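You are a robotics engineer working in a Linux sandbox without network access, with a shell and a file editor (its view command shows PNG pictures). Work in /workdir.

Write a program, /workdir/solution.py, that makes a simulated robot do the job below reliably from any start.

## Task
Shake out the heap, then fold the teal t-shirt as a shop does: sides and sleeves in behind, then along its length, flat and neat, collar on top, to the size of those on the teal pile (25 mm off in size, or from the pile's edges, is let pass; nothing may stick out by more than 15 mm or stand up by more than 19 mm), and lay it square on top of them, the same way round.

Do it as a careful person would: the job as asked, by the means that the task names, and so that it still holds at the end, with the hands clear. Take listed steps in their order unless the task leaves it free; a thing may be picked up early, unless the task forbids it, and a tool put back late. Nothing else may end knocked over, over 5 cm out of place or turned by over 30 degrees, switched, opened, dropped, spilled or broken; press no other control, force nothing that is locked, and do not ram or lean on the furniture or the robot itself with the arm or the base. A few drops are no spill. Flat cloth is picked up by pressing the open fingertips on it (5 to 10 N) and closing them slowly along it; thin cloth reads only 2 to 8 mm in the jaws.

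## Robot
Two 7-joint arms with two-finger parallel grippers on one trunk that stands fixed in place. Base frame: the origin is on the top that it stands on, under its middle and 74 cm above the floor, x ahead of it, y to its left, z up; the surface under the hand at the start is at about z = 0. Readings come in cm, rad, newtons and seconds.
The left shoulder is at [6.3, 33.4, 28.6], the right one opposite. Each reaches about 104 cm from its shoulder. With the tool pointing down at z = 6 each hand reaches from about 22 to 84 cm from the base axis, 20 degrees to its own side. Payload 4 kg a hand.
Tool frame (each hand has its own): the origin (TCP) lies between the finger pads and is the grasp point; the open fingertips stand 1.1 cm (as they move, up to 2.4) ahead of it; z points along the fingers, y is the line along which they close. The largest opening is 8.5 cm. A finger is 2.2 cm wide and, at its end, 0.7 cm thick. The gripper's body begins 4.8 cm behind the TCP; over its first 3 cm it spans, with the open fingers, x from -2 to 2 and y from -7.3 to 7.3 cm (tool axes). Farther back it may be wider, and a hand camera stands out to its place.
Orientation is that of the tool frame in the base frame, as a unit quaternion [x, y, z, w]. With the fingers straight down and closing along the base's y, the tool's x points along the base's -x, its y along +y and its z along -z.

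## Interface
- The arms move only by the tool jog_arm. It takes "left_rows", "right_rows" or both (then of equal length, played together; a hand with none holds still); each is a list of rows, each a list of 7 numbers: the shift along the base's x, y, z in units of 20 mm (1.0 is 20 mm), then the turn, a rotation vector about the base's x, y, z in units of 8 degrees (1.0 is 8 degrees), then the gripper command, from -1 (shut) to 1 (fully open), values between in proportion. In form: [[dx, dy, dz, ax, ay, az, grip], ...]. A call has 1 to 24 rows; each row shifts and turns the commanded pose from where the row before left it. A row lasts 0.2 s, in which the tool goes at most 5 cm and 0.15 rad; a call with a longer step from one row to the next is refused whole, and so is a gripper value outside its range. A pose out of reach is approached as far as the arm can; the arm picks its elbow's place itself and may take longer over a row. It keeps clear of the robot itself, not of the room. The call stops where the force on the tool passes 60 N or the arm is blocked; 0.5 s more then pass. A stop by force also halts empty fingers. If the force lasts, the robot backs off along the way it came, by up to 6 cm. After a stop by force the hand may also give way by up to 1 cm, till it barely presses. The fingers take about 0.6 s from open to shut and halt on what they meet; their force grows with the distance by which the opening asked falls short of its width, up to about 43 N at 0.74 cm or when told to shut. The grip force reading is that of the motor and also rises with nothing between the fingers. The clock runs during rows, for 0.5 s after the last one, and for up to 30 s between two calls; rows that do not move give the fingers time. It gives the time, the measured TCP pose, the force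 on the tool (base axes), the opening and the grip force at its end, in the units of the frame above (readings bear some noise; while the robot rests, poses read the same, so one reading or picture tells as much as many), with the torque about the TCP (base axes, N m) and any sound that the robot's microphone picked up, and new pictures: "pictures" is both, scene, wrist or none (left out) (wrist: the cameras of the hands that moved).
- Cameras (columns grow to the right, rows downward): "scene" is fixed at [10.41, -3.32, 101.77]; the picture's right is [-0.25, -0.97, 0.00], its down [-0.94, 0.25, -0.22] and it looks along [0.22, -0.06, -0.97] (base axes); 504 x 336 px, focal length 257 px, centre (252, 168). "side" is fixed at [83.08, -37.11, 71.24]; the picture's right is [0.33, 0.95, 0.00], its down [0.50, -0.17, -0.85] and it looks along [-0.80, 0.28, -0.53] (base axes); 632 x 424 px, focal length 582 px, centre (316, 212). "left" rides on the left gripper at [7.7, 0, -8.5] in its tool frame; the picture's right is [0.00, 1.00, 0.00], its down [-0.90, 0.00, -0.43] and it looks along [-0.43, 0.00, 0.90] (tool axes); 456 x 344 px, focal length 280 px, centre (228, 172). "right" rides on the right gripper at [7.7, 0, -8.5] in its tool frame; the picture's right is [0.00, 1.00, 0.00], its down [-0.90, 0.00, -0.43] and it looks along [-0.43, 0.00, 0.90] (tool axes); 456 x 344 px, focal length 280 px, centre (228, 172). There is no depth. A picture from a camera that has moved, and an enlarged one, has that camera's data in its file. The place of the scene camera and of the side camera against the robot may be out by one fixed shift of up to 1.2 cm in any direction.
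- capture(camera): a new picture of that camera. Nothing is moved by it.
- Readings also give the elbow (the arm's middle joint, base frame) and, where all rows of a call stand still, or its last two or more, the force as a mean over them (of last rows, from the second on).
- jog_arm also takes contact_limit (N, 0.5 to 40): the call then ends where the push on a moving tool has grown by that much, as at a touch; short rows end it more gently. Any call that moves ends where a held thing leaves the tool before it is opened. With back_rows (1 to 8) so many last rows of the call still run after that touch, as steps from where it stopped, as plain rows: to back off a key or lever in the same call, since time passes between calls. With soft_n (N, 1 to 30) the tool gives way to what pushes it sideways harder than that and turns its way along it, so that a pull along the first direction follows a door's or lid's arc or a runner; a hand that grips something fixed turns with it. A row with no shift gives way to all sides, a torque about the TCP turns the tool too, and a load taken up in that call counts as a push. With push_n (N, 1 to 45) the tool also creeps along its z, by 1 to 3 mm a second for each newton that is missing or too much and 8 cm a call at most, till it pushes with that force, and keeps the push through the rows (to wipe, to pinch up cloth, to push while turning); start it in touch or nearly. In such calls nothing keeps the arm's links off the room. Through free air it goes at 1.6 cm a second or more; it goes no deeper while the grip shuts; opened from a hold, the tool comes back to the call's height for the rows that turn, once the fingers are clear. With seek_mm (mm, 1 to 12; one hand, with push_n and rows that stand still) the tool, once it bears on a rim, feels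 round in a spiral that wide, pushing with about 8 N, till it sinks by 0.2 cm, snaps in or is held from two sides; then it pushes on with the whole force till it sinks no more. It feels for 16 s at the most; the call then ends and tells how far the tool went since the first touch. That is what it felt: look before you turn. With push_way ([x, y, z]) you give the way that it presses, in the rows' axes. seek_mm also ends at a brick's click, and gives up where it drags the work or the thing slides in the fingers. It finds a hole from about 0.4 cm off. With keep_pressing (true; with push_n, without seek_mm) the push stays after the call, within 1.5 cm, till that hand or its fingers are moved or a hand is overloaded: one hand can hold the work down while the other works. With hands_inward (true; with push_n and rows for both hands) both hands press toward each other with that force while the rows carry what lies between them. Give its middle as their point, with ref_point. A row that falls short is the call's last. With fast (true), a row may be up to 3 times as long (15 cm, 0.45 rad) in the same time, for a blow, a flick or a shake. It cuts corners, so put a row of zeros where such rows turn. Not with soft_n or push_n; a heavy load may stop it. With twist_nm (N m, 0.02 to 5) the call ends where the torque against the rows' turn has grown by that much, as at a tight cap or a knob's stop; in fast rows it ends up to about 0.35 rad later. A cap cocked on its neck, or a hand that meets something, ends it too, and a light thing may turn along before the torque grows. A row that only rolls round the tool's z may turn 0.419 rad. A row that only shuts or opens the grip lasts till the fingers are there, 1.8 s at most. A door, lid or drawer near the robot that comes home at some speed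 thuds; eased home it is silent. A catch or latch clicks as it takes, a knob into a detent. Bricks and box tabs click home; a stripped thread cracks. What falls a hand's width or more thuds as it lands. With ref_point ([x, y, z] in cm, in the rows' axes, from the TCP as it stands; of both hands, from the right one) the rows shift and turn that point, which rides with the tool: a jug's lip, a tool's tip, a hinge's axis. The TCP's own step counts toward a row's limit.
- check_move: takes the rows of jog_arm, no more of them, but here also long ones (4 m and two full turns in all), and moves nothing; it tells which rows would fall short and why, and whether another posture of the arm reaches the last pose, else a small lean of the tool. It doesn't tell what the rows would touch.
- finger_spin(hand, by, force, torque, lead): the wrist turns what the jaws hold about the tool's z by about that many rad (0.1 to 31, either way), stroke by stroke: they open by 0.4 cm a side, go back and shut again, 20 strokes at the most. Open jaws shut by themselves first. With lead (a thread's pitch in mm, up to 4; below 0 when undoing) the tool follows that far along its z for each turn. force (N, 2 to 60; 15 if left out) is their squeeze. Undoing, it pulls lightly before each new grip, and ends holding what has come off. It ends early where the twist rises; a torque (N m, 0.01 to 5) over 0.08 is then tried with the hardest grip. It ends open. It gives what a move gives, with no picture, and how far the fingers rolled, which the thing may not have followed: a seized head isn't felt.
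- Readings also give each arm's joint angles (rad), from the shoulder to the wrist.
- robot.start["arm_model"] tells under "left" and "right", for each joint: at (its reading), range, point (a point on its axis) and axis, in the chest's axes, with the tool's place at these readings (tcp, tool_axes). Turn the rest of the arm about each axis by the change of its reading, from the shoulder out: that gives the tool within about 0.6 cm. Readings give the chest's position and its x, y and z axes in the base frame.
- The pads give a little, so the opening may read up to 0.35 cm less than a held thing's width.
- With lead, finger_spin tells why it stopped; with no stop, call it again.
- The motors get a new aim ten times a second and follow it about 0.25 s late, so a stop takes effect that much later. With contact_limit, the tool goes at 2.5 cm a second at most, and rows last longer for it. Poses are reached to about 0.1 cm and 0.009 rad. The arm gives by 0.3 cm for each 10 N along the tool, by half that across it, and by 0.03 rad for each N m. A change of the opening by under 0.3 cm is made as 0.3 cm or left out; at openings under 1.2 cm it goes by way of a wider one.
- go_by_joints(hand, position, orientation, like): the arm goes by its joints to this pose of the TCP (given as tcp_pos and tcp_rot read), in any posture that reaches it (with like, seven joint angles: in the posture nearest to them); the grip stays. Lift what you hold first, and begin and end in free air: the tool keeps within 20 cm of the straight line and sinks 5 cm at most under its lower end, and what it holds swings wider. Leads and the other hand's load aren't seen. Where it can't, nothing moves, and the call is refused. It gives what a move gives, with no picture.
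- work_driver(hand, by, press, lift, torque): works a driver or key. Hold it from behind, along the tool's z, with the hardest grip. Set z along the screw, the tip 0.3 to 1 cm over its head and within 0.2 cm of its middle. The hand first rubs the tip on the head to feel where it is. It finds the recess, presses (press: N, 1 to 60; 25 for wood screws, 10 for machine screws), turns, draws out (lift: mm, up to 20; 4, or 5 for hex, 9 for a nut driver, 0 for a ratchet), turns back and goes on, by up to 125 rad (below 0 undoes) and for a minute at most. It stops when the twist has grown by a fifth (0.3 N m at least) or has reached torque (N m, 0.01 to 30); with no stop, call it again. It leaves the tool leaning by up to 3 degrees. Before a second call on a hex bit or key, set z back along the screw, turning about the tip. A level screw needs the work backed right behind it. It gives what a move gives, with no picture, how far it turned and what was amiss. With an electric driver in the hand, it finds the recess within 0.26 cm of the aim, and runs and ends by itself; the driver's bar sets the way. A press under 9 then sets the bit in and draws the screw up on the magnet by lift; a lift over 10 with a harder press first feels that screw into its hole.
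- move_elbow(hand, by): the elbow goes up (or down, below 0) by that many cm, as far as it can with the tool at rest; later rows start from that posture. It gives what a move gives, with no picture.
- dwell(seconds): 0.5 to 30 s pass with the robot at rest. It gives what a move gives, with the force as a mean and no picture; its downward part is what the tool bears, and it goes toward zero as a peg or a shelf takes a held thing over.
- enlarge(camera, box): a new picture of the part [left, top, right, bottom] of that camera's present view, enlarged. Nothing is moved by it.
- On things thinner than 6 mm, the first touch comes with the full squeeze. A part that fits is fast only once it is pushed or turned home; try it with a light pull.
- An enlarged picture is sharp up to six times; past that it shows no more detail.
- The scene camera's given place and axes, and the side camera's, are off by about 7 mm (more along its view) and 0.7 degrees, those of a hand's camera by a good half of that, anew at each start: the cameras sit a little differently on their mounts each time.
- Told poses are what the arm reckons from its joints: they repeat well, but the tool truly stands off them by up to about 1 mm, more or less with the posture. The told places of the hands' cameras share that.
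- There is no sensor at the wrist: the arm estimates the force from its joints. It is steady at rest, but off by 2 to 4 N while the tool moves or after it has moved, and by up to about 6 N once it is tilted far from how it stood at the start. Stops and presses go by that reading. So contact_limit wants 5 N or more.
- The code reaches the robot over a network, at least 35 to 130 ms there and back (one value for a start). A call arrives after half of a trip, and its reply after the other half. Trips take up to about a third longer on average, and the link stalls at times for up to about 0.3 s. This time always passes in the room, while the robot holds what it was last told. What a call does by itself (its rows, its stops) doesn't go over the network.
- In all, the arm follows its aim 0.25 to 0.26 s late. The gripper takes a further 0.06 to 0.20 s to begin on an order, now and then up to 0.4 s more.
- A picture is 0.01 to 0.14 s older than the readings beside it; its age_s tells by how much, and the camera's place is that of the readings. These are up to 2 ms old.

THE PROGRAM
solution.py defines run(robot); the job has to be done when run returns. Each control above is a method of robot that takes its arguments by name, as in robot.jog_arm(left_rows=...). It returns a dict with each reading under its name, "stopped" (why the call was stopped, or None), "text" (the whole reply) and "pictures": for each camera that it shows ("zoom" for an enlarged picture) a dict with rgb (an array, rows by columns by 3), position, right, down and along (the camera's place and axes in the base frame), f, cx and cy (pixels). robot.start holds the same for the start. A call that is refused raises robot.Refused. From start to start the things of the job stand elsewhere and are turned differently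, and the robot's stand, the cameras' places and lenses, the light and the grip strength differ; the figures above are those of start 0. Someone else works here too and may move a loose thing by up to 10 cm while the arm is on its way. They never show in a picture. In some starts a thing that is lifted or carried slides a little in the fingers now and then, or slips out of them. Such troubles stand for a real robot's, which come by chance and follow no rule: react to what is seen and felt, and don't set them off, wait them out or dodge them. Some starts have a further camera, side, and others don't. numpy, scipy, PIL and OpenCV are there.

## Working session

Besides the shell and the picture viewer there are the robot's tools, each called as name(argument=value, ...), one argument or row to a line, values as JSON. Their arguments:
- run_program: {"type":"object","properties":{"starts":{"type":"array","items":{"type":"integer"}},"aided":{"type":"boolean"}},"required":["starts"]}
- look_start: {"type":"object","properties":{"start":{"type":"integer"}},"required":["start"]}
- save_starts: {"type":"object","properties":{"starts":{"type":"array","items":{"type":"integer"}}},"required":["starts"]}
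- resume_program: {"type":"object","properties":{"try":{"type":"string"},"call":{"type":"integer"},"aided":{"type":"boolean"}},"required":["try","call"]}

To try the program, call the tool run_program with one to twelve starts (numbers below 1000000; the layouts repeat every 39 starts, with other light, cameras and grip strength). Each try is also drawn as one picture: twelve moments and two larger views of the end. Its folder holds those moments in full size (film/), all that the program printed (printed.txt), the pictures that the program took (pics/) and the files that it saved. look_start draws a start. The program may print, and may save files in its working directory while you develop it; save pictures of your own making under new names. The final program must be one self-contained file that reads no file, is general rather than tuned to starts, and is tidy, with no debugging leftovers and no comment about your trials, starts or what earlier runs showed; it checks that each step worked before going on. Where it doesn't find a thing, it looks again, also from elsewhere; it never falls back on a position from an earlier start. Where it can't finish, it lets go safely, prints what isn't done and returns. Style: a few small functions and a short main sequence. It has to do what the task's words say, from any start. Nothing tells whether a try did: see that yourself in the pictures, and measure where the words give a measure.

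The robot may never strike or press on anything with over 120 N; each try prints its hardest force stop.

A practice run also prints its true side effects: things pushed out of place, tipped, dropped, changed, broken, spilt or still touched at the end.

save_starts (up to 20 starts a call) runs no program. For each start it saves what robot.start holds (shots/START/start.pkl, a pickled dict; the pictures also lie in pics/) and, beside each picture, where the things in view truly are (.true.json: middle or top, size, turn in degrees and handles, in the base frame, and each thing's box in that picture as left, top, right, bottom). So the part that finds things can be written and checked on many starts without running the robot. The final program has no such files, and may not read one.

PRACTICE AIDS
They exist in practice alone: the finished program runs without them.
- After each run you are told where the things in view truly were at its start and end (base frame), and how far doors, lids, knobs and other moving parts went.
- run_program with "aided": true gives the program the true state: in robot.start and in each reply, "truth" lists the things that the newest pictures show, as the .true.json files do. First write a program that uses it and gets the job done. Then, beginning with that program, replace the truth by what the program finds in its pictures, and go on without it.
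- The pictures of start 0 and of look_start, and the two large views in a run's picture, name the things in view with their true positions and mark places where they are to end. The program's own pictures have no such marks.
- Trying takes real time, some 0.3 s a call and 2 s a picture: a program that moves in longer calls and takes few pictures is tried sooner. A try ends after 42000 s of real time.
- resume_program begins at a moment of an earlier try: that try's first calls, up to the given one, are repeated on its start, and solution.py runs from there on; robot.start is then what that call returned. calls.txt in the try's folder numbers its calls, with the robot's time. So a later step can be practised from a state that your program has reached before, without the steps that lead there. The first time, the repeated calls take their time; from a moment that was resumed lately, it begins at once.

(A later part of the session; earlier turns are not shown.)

View /workdir/view/a.png

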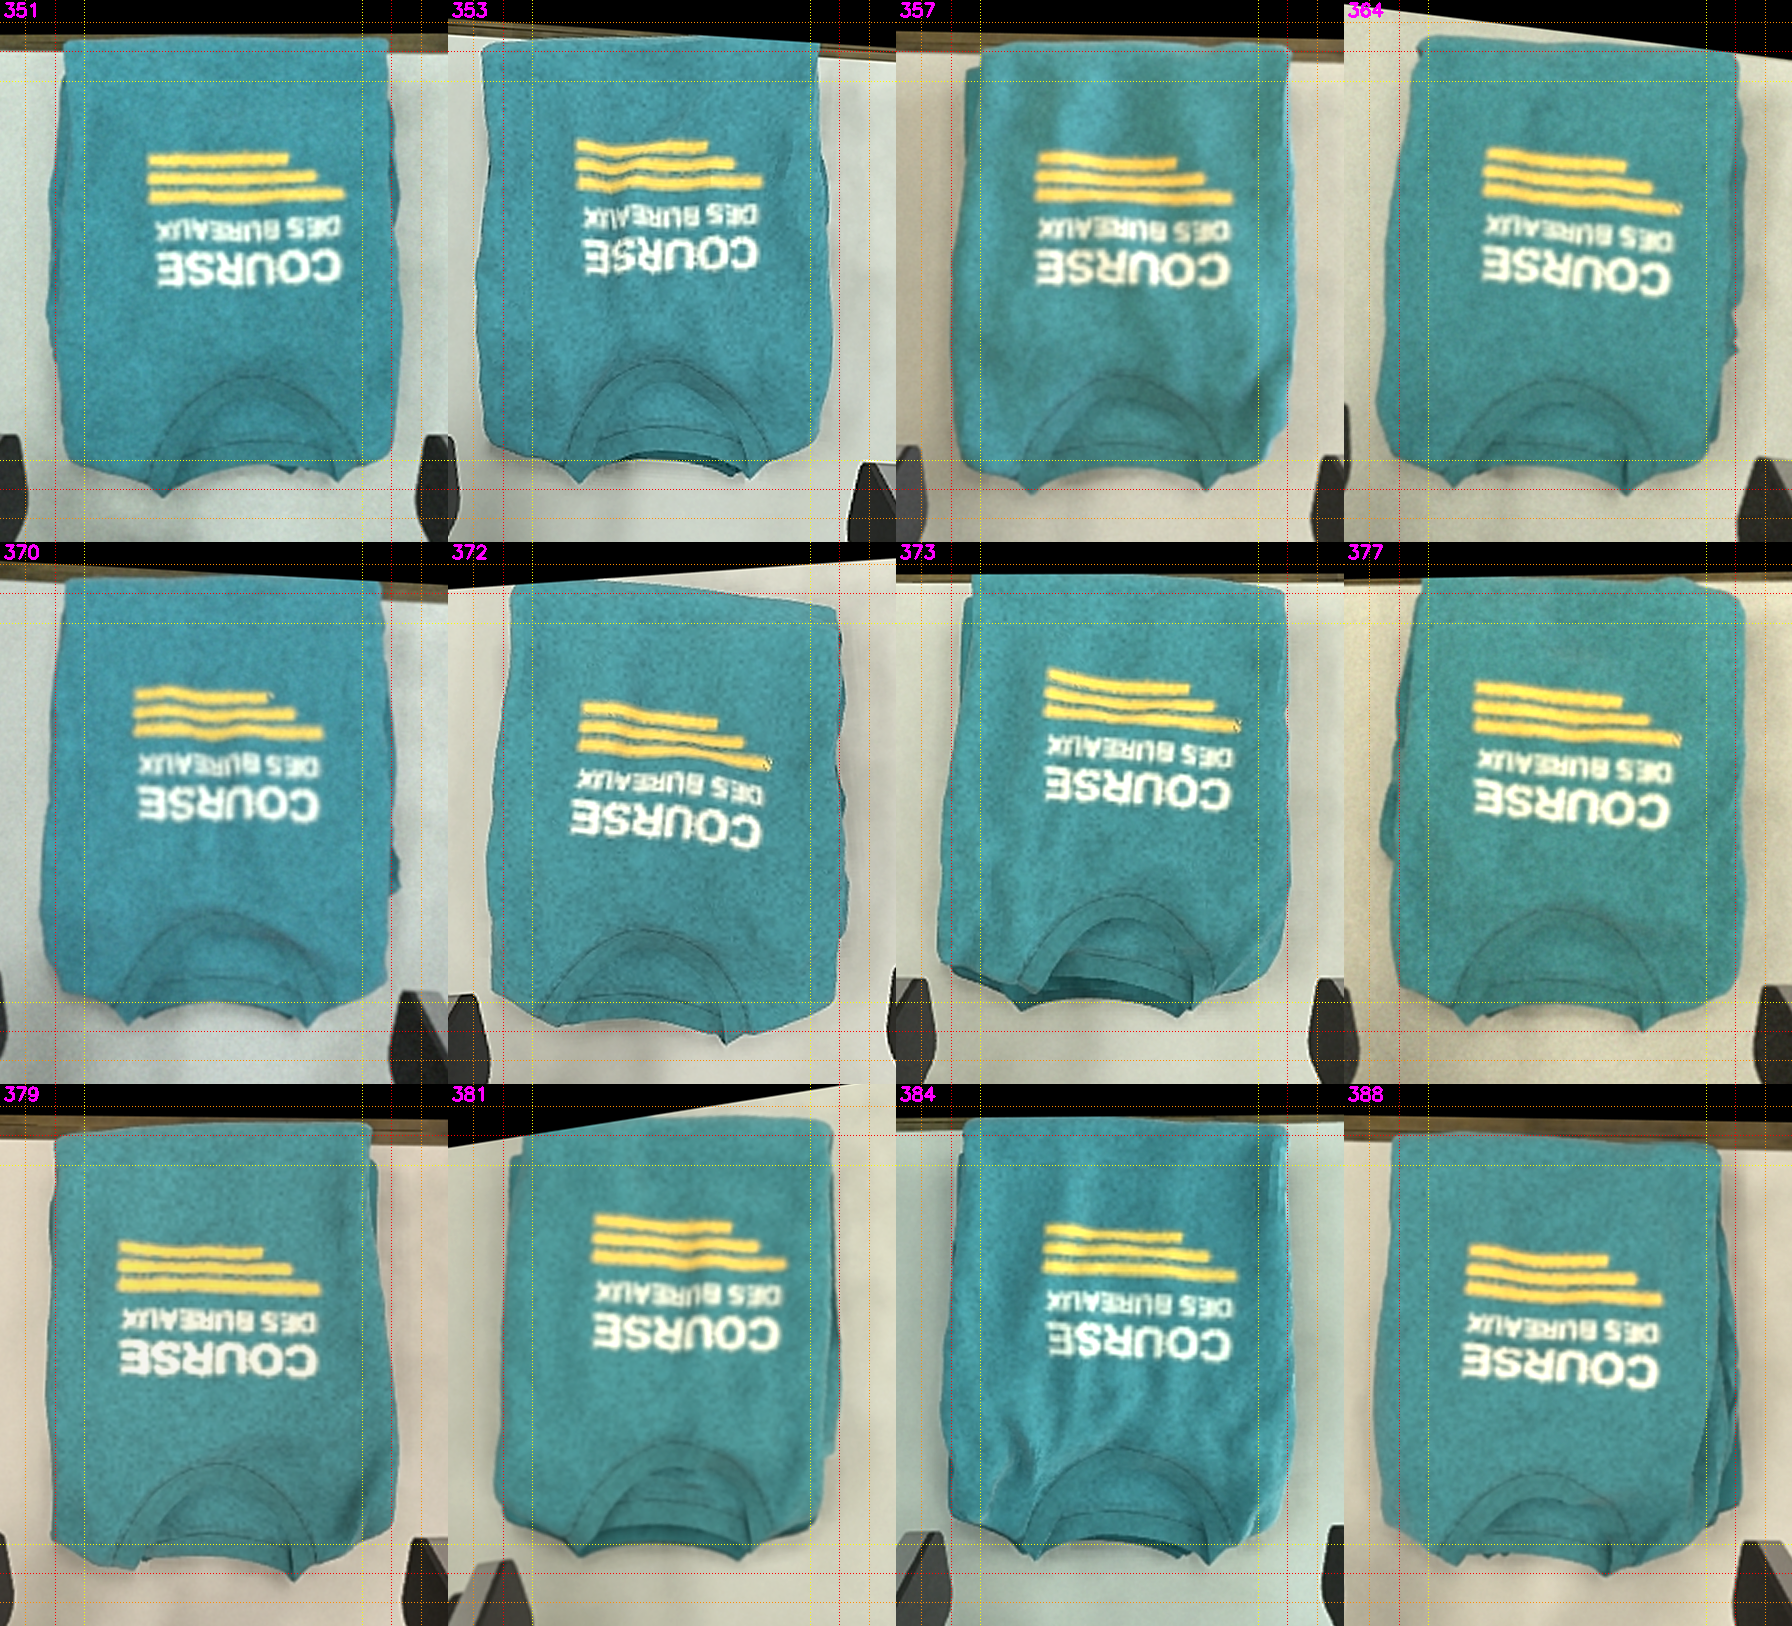

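```bash
cd /workdir && md5sum solution.py && wc -l solution.py && sed -n 1,420p solution.py
```

```text
aa6b9105aee87e88e0e360489744021a  solution.py
995 solution.py
"""Shake out a heaped t-shirt, fold it like those on the pile and lay it on top of them.

Lengths are in cm and headings in degrees from the base's x. Places on the shirt are (u, v): u runs
from the collar's points to the hem and v from the middle to the side.
"""
from contextlib import suppress
from itertools import product
from types import SimpleNamespace

import cv2
import numpy as np
from scipy import ndimage, optimize
from scipy.spatial import distance
from scipy.spatial.transform import Rotation

HANDS = ("left", "right")
SIDE = {"left": 1, "right": -1}
UP, STILL = np.array([0.0, 0.0, 1.0]), np.zeros(3)
PITCH, ROLL = (1, 0, 0), (0, 1, 0)
ROUNDS = 4  # how often the job is begun at the most
EMPTY = 0.1  # jaws that read less hold nothing
CELL, CORNER = 0.3, np.array([0.0, -90.0])  # the grid of a plan

LENGTH, HALF_HEM = 67.5, 22.7
COLLAR = [(2.0, -9.7), (0.0, -7.7), (1.7, -4.5), (2.2, 0.0), (1.7, 4.5), (0.0, 7.7), (2.0, 9.7)]
SLEEVE = [(28.2, -25.5), (29.8, -29.6), (18.5, -35.2), (16.5, -34.8), (6.8, -20.8), (4.5, -15.5)]


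class Trouble(Exception):
    """A step did not work."""


def require(ok, trouble):
    if not ok:
        raise Trouble(trouble)


# ---------------------------------------------------------------- geometry

def unit(v):
    return np.asarray(v, float) / (np.linalg.norm(v) + 1e-12)


def way(heading):
    return np.array([np.cos(np.radians(heading)), np.sin(np.radians(heading)), 0.0])


def bearing(v):
    return np.degrees(np.arctan2(v[1], v[0]))


def at_height(p, z=0.0):
    return np.array([p[0], p[1], z], float)


def tool(fingers, camera):
    """Tool orientation from the way the fingers point and the side that the camera is on."""
    z = unit(fingers)
    y = unit(np.cross(z, camera))
    return Rotation.from_matrix(np.column_stack([np.cross(y, z), y, z]))


def posture(hand, p, rot):
    """Joint angles that reach a pose with the elbow on top."""
    side, axes, upper, fore = SIDE[hand], rot.as_matrix(), 42.08, 31.44
    wrist = np.asarray(p, float) - 30.95 * axes[:, 2] - [6.0, 33.0 * side, 28.57]
    d, swing = np.linalg.norm(wrist), np.arctan2(wrist[1], wrist[0])
    q4 = np.arccos(np.clip((d * d - upper ** 2 - fore ** 2) / (2 * upper * fore), -1, 1))
    q2 = np.arccos(wrist[2] / d) - np.arctan2(fore * np.sin(q4), upper + fore * np.cos(q4))
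    m = Rotation.from_euler("ZY", [swing, q2 + q4]).as_matrix().T @ axes * [-1, -1, 1]
    q5, q6, q7 = np.arctan2(m[1, 2], m[0, 2]), np.arccos(np.clip(m[2, 2], -1, 1)), np.arctan2(m[2, 1], -m[2, 0])
    if abs(q5) > 2.2:
        q5, q6, q7 = q5 - np.pi * np.sign(q5), -q6, q7 - np.pi * np.sign(q7)
    return np.array([-side * swing, q2, 0.0, q4, side * q5, q6, side * q7])


def aim(hand, p, rot, about=None):
    """The orientation nearest to rot that the arm can hold at p, tilted about the given tool axis if that will do.

    rot may be the camera's heading, for fingers that point down.
    """
    rot = rot if isinstance(rot, Rotation) else tool(-UP, way(rot))
    outward = np.cross(unit([p[0] - 6.0, p[1] - 33.0 * SIDE[hand], 0.0]), UP)
    tilts = [(rot.apply(about), t) for t in sorted(range(-84, 85, 3), key=abs) if about]
    tilts += [(outward, t) for t in sorted(range(-60, 125, 3), key=abs)]
    best = (-np.inf, None)
    for axis, tilt in tilts:
        tilted = Rotation.from_rotvec(axis * np.radians(tilt)) * rot
        q = posture(hand, p, tilted)
        room = min(2.44 - q[3], q[3] - 0.52, 1.92 - abs(q[5]), q[1] + 0.8)
        if room >= 0:
            return tilted
        best = max(best, (room, tilted), key=lambda b: b[0])
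    return best[1]


def pitched(heading, camera, pitch):
    """Fingers down and then turned toward heading by pitch."""
    return Rotation.from_rotvec(-np.radians(pitch) * way(heading + 90)) * tool(-UP, way(camera))


def links(hand, p, rot):
    """Points along the middle of the arm, from its shoulder to its gripper and toward its camera."""
    shoulder, (swing, lean) = np.array([6.0, 33.0 * SIDE[hand], 28.57]), posture(hand, p, rot)[:2]
    elbow = shoulder + 42.08 * (np.sin(lean) * way(-SIDE[hand] * np.degrees(swing)) + np.cos(lean) * UP)
    joints = [shoulder, elbow, p - rot.apply([0, 0, 30.95]), p - rot.apply([0, 0, 8]), p + rot.apply([4, 0, -9])]
    return np.concatenate([np.linspace(a, b, 10) for a, b in zip(joints, joints[1:])])


def by_tips(targets, about=PITCH, *grip, apart=14.5):
    """Poses that put each hand's shut fingertips at its (place, orientation), leaning so as to keep the arms apart."""
    def pose(hand, roll):
        p, rot = targets[hand]
        rot = rot if isinstance(rot, Rotation) else tool(-UP, way(rot))
        rot = aim(hand, p + 2.4 * UP, rot * Rotation.from_euler("y", roll, degrees=True), about)
        return (p - rot.apply([0, 0, 2.4]), rot, *grip)

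    def merit(pair):
        return min(apart, distance.cdist(pair[0][2], pair[1][2]).min()) - (pair[0][0] ** 2 + pair[1][0] ** 2) / 400

    poses = {hand: pose(hand, 0) for hand in targets}
    if len(poses) < 2 or distance.cdist(*[links(hand, *poses[hand][:2]) for hand in HANDS]).min() > apart:
        return poses
    choices = [[(roll, pose(hand, roll)) for roll in range(-24, 25, 6)] for hand in HANDS]
    choices = [[(roll, pose, links(hand, *pose[:2])) for roll, pose in c] for hand, c in zip(HANDS, choices)]
    return {hand: c[1] for hand, c in zip(HANDS, max(product(*choices), key=merit))}


def view_pose(eye, target, top=(1.0, 0.0, 0.0)):
    """Tool pose that puts a hand camera at eye, looking at target."""
    along = unit(np.subtract(target, eye))
    rot = tool(along, top) * Rotation.from_euler("y", 25.5, degrees=True)
    return np.asarray(eye, float) - rot.apply([7.7, 0.0, -8.5]), rot


def meeting_point(lines):
    """The point nearest to lines given as (point, direction)."""
    across = [np.eye(3) - np.outer(unit(d), unit(d)) for _, d in lines]
    return np.linalg.solve(sum(across), sum(a @ p for a, (p, _) in zip(across, lines)))


# ---------------------------------------------------------------- seeing

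def colours(pic):
    """Masks of the cloth, print included, and of the print's yellow, and the brightness."""
    r, g, b = cv2.split(cv2.GaussianBlur(np.asarray(pic["rgb"], np.float32), (0, 0), 0.9) + 1.5)
    teal = ndimage.binary_opening((r < 0.70 * g) & (b > 0.72 * g) & (b < 1.5 * g))
    yellow = (r > 1.4 * b) & (g > 1.3 * b) & (r > g[teal].sum() / max(teal.sum(), 1))
    within = ndimage.binary_closing(teal, iterations=16)
    cloth = ndimage.binary_fill_holes(teal | within & ndimage.binary_dilation(yellow & within, iterations=4))
    return cloth, cloth & yellow, g


def cloth_in_fingers(pic):
    """Whether a hand's picture shows cloth behind its fingertips."""
    top, left, right = np.int32([pic["cy"] + 0.3 * pic["f"], pic["cx"] - 0.35 * pic["f"], pic["cx"] + 0.35 * pic["f"]])
    return colours(pic)[0][top:, left:right].mean() > 0.08


def rays(pic, cols, rows):
    a, b = (np.asarray(cols) + 0.5 - pic["cx"]) / pic["f"], (np.asarray(rows) + 0.5 - pic["cy"]) / pic["f"]
    return np.multiply.outer(a, pic["right"]) + np.multiply.outer(b, pic["down"]) + pic["along"]


def lookup(pic, image, xyz):
    """What an image that is laid over the picture shows at these points."""
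    d = xyz - pic["position"]
    depth = np.maximum(d @ pic["along"], 1e-3)
    cols, rows = (np.float32(pic[c] - 0.5 + pic["f"] * (d @ pic[axis]) / depth)
                  for c, axis in (("cx", "right"), ("cy", "down")))
    return cv2.remap(np.float32(image), cols, rows, cv2.INTER_LINEAR)


def area(mask):
    return mask.sum() * CELL ** 2


def largest(mask):
    labels, count = ndimage.label(mask)
    return labels == 1 + np.argmax(np.bincount(labels.ravel())[1:]) if count else mask


class Plan:
    """A picture redrawn as seen from straight above, true for what lies at height z."""

    def __init__(self, pic, z=0.5):
        self.eye = np.asarray(pic["position"], float)
        x, y = np.meshgrid(CORNER[0] + CELL * np.arange(310), CORNER[1] + CELL * np.arange(560), indexing="ij")
        self.xyz = np.stack([x, y, np.full_like(x, z)], -1)
        cloth, yellow, light = (lookup(pic, image, self.xyz) for image in colours(pic))
        self.cloth, self.yellow, self.light = cloth > 0.5, yellow > 0.5, light
        self.seen = light > 0

    def keep(self, mask):
        """Take only the largest piece of cloth within mask for the shirt."""
        self.seen &= mask | ~self.cloth
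        self.cloth = largest(self.cloth & mask)
        self.yellow &= self.cloth
        require(area(self.cloth) > 150, "the shirt is not in sight")
        return self

    def keep_pile(self):
        """Take only the piece of cloth that is most like a rectangle with the print on it."""
        labels, _ = ndimage.label(self.cloth)
        printed = np.nonzero(np.bincount(labels[self.yellow], minlength=1) * CELL ** 2 > 25)[0]
        fill = {k: (labels == k).sum() / np.prod(cv2.minAreaRect(np.argwhere(labels == k))[1]) for k in printed}
        require(max(fill.values(), default=0) > 0.88, "the pile is not in sight")
        return self.keep(labels == max(fill, key=fill.get))

    def inside(self, box, margin):
        d = self.xyz - box.middle
        return ((abs(d @ way(box.heading)) < box.length / 2 + margin)
                & (abs(d @ way(box.heading + 90)) < box.width / 2 + margin))

    def sample(self, image, points):
        cells = (np.asarray(points)[..., :2] - CORNER) / CELL
        return ndimage.map_coordinates(image, np.moveaxis(cells, -1, 0), order=1, output=float)

    def rim(self):
        return self.xyz[self.cloth & ~ndimage.binary_erosion(self.cloth)]

    def edge(self, start, direction):
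        """Where the cloth ends on the way from a point on it."""
        line = start + np.outer(np.arange(0, 90, 0.1), direction)
        return line[np.argmax(self.sample(np.float32(self.cloth), line) < 0.5)]

    def fit(self, outline, headings, near=None):
        """Where a part of the shirt's outline lies best, near a place if given: origin, heading of u and a score up to 1."""
        outline = np.asarray(outline, float)
        run = np.r_[0, np.cumsum(np.linalg.norm(np.diff(outline, axis=0), axis=1))]
        points = np.column_stack([np.interp(np.linspace(0, run[-1], int(run[-1] / 0.7)), run, c) for c in outline.T])
        inward = np.gradient(points, axis=0) @ [[0, -1], [1, 0]] / 0.7
        depth = CELL * (ndimage.distance_transform_edt(self.cloth) - ndimage.distance_transform_edt(~self.cloth))
        depth = ndimage.gaussian_filter(depth, 1)

        def score(origins, heading):
            axes = np.array([way(heading), way(heading + 90)])[:, :2]
            on, within = (self.sample(depth, origins[..., None, :2] + (points + s * inward) @ axes) for s in (0, 1))
            return (np.clip(2 * (within - on), 0, 1) / (1 + (on / 0.7) ** 2)).mean(-1)

        rim, found = self.rim(), []
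        for heading in headings:
            origins = np.concatenate([rim - p @ [way(heading), way(heading + 90)] for p in points[7::16]])
            scores = score(origins, heading) * (near is None or np.linalg.norm(origins - near, axis=1) < 9)
            found.append((scores.max(), np.r_[origins[scores.argmax(), :2], heading]))
        first = max(found, key=lambda f: f[0])[1]
        simplex = first + np.vstack([np.zeros(3), np.diag([0.5, 0.5, 2])])
        best = optimize.minimize(lambda p: -score(p[:2], p[2]), first, method="Nelder-Mead",
                                 options={"initial_simplex": simplex, "xatol": 0.05, "fatol": 1e-3})
        return at_height(best.x), best.x[2], -best.fun


class Relief:
    """Heights round the pile on a grid of its own axes, found by matching the cloth's grain in two pictures."""

    def __init__(self, pics, pile):
        self.u, self.v = np.meshgrid(np.arange(-24, 24, CELL), np.arange(-20, 20, CELL), indexing="ij")
        self.xyz = pile.middle + self.u[..., None] * way(pile.heading) + self.v[..., None] * way(pile.heading + 90)
        grains, levels = [self.grain(pic) for pic in pics], np.arange(0, 12, 0.1)
        inner = ndimage.binary_erosion(colours(pics[0])[0], iterations=5)

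        def likeness(z):
            """The cloth's outline looks alike at every level, so it counts less at high ones."""
            weight = np.maximum(lookup(pics[0], inner, self.xyz + z * UP), np.interp(z - pile.top, [2.5, 6], [1, 0]))
            return weight * np.prod([lookup(pic, grain, self.xyz + z * UP) for pic, grain in zip(pics, grains)], 0)

        match = ndimage.gaussian_filter(np.array([likeness(z) for z in levels]), (2, 3, 3))
        rough = ndimage.median_filter(levels[match.argmax(0)], 15)
        self.z = ndimage.median_filter(levels[np.argmax(match - 0.03 * (levels[:, None, None] - rough) ** 2, 0)], 5)
        seen = [[lookup(pic, mask, self.xyz + self.z[..., None] * UP) > 0.5 for mask in colours(pic)[:2]] for pic in pics]
        self.cloth, self.yellow = np.all(seen, 0)

    @staticmethod
    def grain(pic):
        g = np.log(np.asarray(pic["rgb"], np.float32).sum(2) + 10)
        g = cv2.GaussianBlur(g, (0, 0), 0.7) - cv2.GaussianBlur(g, (0, 0), 2.5)
        return g / (np.sqrt(cv2.GaussianBlur(g * g, (0, 0), 3)) + 1e-4)

    def print_place(self):
        """The u of the print's stripes."""
        require(area(self.yellow) > 20, "the shirt's front is not on top")
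        return self.u[self.yellow].mean()

    def shirt_on(self, pile):
        """Mask of what lies on the pile or reaches out over its edges."""
        beyond = (abs(self.u) > pile.length / 2 + 0.8) | (abs(self.v) > pile.width / 2 + 0.8)
        raised = self.cloth & (self.z - pile.top > np.where(beyond, -2.0, 0.35))
        return largest(ndimage.binary_opening(ndimage.binary_fill_holes(raised), iterations=3))

    def excess(self, pile):
        """How far each cell of the laid shirt stands above its usual level."""
        inner = ndimage.binary_erosion(self.shirt_on(pile), iterations=2) & (self.u < pile.length / 2 - 0.8)
        require(area(inner) > 300, "the shirt does not lie on the pile")
        return np.where(inner, self.z - min(np.median(self.z[inner]), pile.top + 2.2), 0)

    def overhang(self, pile):
        """How far the laid shirt reaches out over the pile's left and right edges, row by row."""
        return np.array([np.where(self.shirt_on(pile), s * self.v, 0).max(1) - pile.width / 2 for s in (1, -1)])


def peaks(values, places, least, apart):
    """The cells of the highest values over least whose places lie so far apart."""
    values, cells = values.copy(), []
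    while values.max() > least and len(cells) < 14:
        cells.append(np.unravel_index(values.argmax(), values.shape))
        values[np.linalg.norm(places - places[cells[-1]], axis=-1) < apart] = 0
    return cells


def lowest_ray(pic, holder):
    """The line of sight to the lowest tip of the cloth that hangs from holder."""
    cloth = colours(pic)[0]
    rows, cols = np.nonzero(cloth)
    d, to_holder = rays(pic, cols, rows), at_height(holder - pic["position"])
    points = d * (to_holder @ to_holder / np.maximum(d @ to_holder, 1e-6))[:, None]
    under_hand = np.linalg.norm(points[:, :2] - to_holder[:2], axis=1) < 24
    cloth[rows, cols] = under_hand & (points[:, 2] + pic["position"][2] > 15)
    hanging = largest(cloth)[rows, cols]
    require(hanging.sum() > 300, "no cloth hangs from the hand")
    points = points[hanging]
    return np.asarray(pic["position"], float), points[points[:, 2] < points[:, 2].min() + 0.7].mean(0) - 0.4 * UP


def box_round(plan):
    """The smallest rectangle round the cloth; its heading follows the cloth's midline from the collar past the print."""
    middle, size, turn = cv2.minAreaRect(np.float32(plan.xyz[plan.cloth][:, :2]))
    middle, heading = at_height(middle), turn + (90 if size[1] > size[0] else 0)
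    u, v = np.dot([way(heading), way(heading + 90)], (plan.xyz[plan.cloth] - middle).T)
    body = abs(u) < max(size) / 3
    heading += np.degrees(np.arctan(np.polyfit(u[body], v[body], 1)[0]))
    if plan.yellow.any() and (plan.xyz[plan.yellow].mean(0) - middle) @ way(heading) < 0:
        heading += 180
    return SimpleNamespace(middle=middle, heading=bearing(way(heading)), length=max(size), width=min(size))


def table_end(plan, y):
    """The x at which the bright table top gives way to the floor, round the line at y."""
    light = np.where(plan.seen & ~plan.cloth & (abs(plan.xyz[..., 1] - y) < 12.5), plan.light, np.nan)
    known = np.isfinite(light).sum(1) > 20
    x, drop = plan.xyz[known, 0, 0], -np.gradient(ndimage.gaussian_filter1d(np.nanmedian(light[known], 1), 2))
    return x[np.argmax(np.where(x > 45, drop, 0))]


# ---------------------------------------------------------------- moving

def grip_for(opening):
    return opening / 4.25 - 1


def tip_ahead(opening):
    """How far the fingertips stand ahead of the TCP."""
    return 1.1 + 1.3 * np.sqrt(1 - (opening / 8.5) ** 2)


def change(start, end):
    """The shift and the turn from one (place, orientation) to another, in the units of a row."""
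    return np.r_[(end[0] - start[0]) / 2, (end[1] * start[1].inv()).as_rotvec(degrees=True) / 8]


def part_way(start, end, share):
    turn = Rotation.from_rotvec(share * (end[1] * start[1].inv()).as_rotvec())
    return start[0] + share * (end[0] - start[0]), turn * start[1], end[2]


class Arms:
    """The two arms. A leg of a move maps hands to (place, orientation or camera heading, grip); what is left out stays."""

    def __init__(self, robot):
        self.robot, self.state, self.laden = robot, robot.start, set()
        self.grip = {hand: 1.0 for hand in HANDS}
        self.wish = {hand: self.rot(hand) for hand in HANDS}

    def pos(self, hand):
        return np.array(self.state[hand + "_tcp_pos"], float)

    def rot(self, hand):
        return Rotation.from_quat(self.state[hand + "_tcp_rot"])

    def tips(self, hand):
        return self.pos(hand) + self.rot(hand).apply([0, 0, tip_ahead(0)])

    def width(self, hand):
        return self.state[hand + "_width"]

    def go(self, hand, p, rot):
        """Go by the joints, which puts the elbow on top, or else straight."""
        self.wish[hand], aimed = rot, aim(hand, p, rot)
        try:
            self.state = self.robot.go_by_joints(hand=hand, position=[float(c) for c in p],
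                                                 orientation=aimed.as_quat().tolist(), like=posture(hand, p, aimed).tolist())
        except self.robot.Refused:
            self.move({hand: (p, rot)})

    def park(self, hand):
        self.go(hand, [32, 72 * SIDE[hand], 34], 0)

    def unwind(self, hands):
        """Bring the elbow of a free, raised hand back on top where it has wandered off."""
        for hand in hands:
            p, rot = self.pos(hand), self.rot(hand)
            off = abs(self.state[hand + "_joint angles"] - posture(hand, p, rot))[[0, 2]].max()
            if off > 0.55 and p[2] > 12 and hand not in self.laden:
                self.go(hand, p, rot)

    def jog(self, rows, may_stop=False, **options):
        options.update({hand + "_rows": np.array(r, float).tolist() for hand, r in rows.items()})
        self.state = self.robot.jog_arm(**options)
        self.grip.update({hand: r[-1][6] for hand, r in rows.items()})
        shut = {hand for hand in self.laden if self.grip[hand] == -1}
        self.laden = {hand for hand in shut if self.width(hand) > EMPTY}
        require(self.laden == shut, "the cloth slipped from the fingers")
        stopped = self.state["stopped"]
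        require(may_stop or not stopped or "left the tool" in stopped and not self.laden, stopped)

    def path(self, hands, legs, step):
        """The hands' poses and grips from where they are through the legs, a row apart."""
        path = [{hand: (self.pos(hand), self.rot(hand), self.grip[hand]) for hand in hands}]
        for leg in legs:
            start, end = path[-1], {}
            for hand in hands:
```

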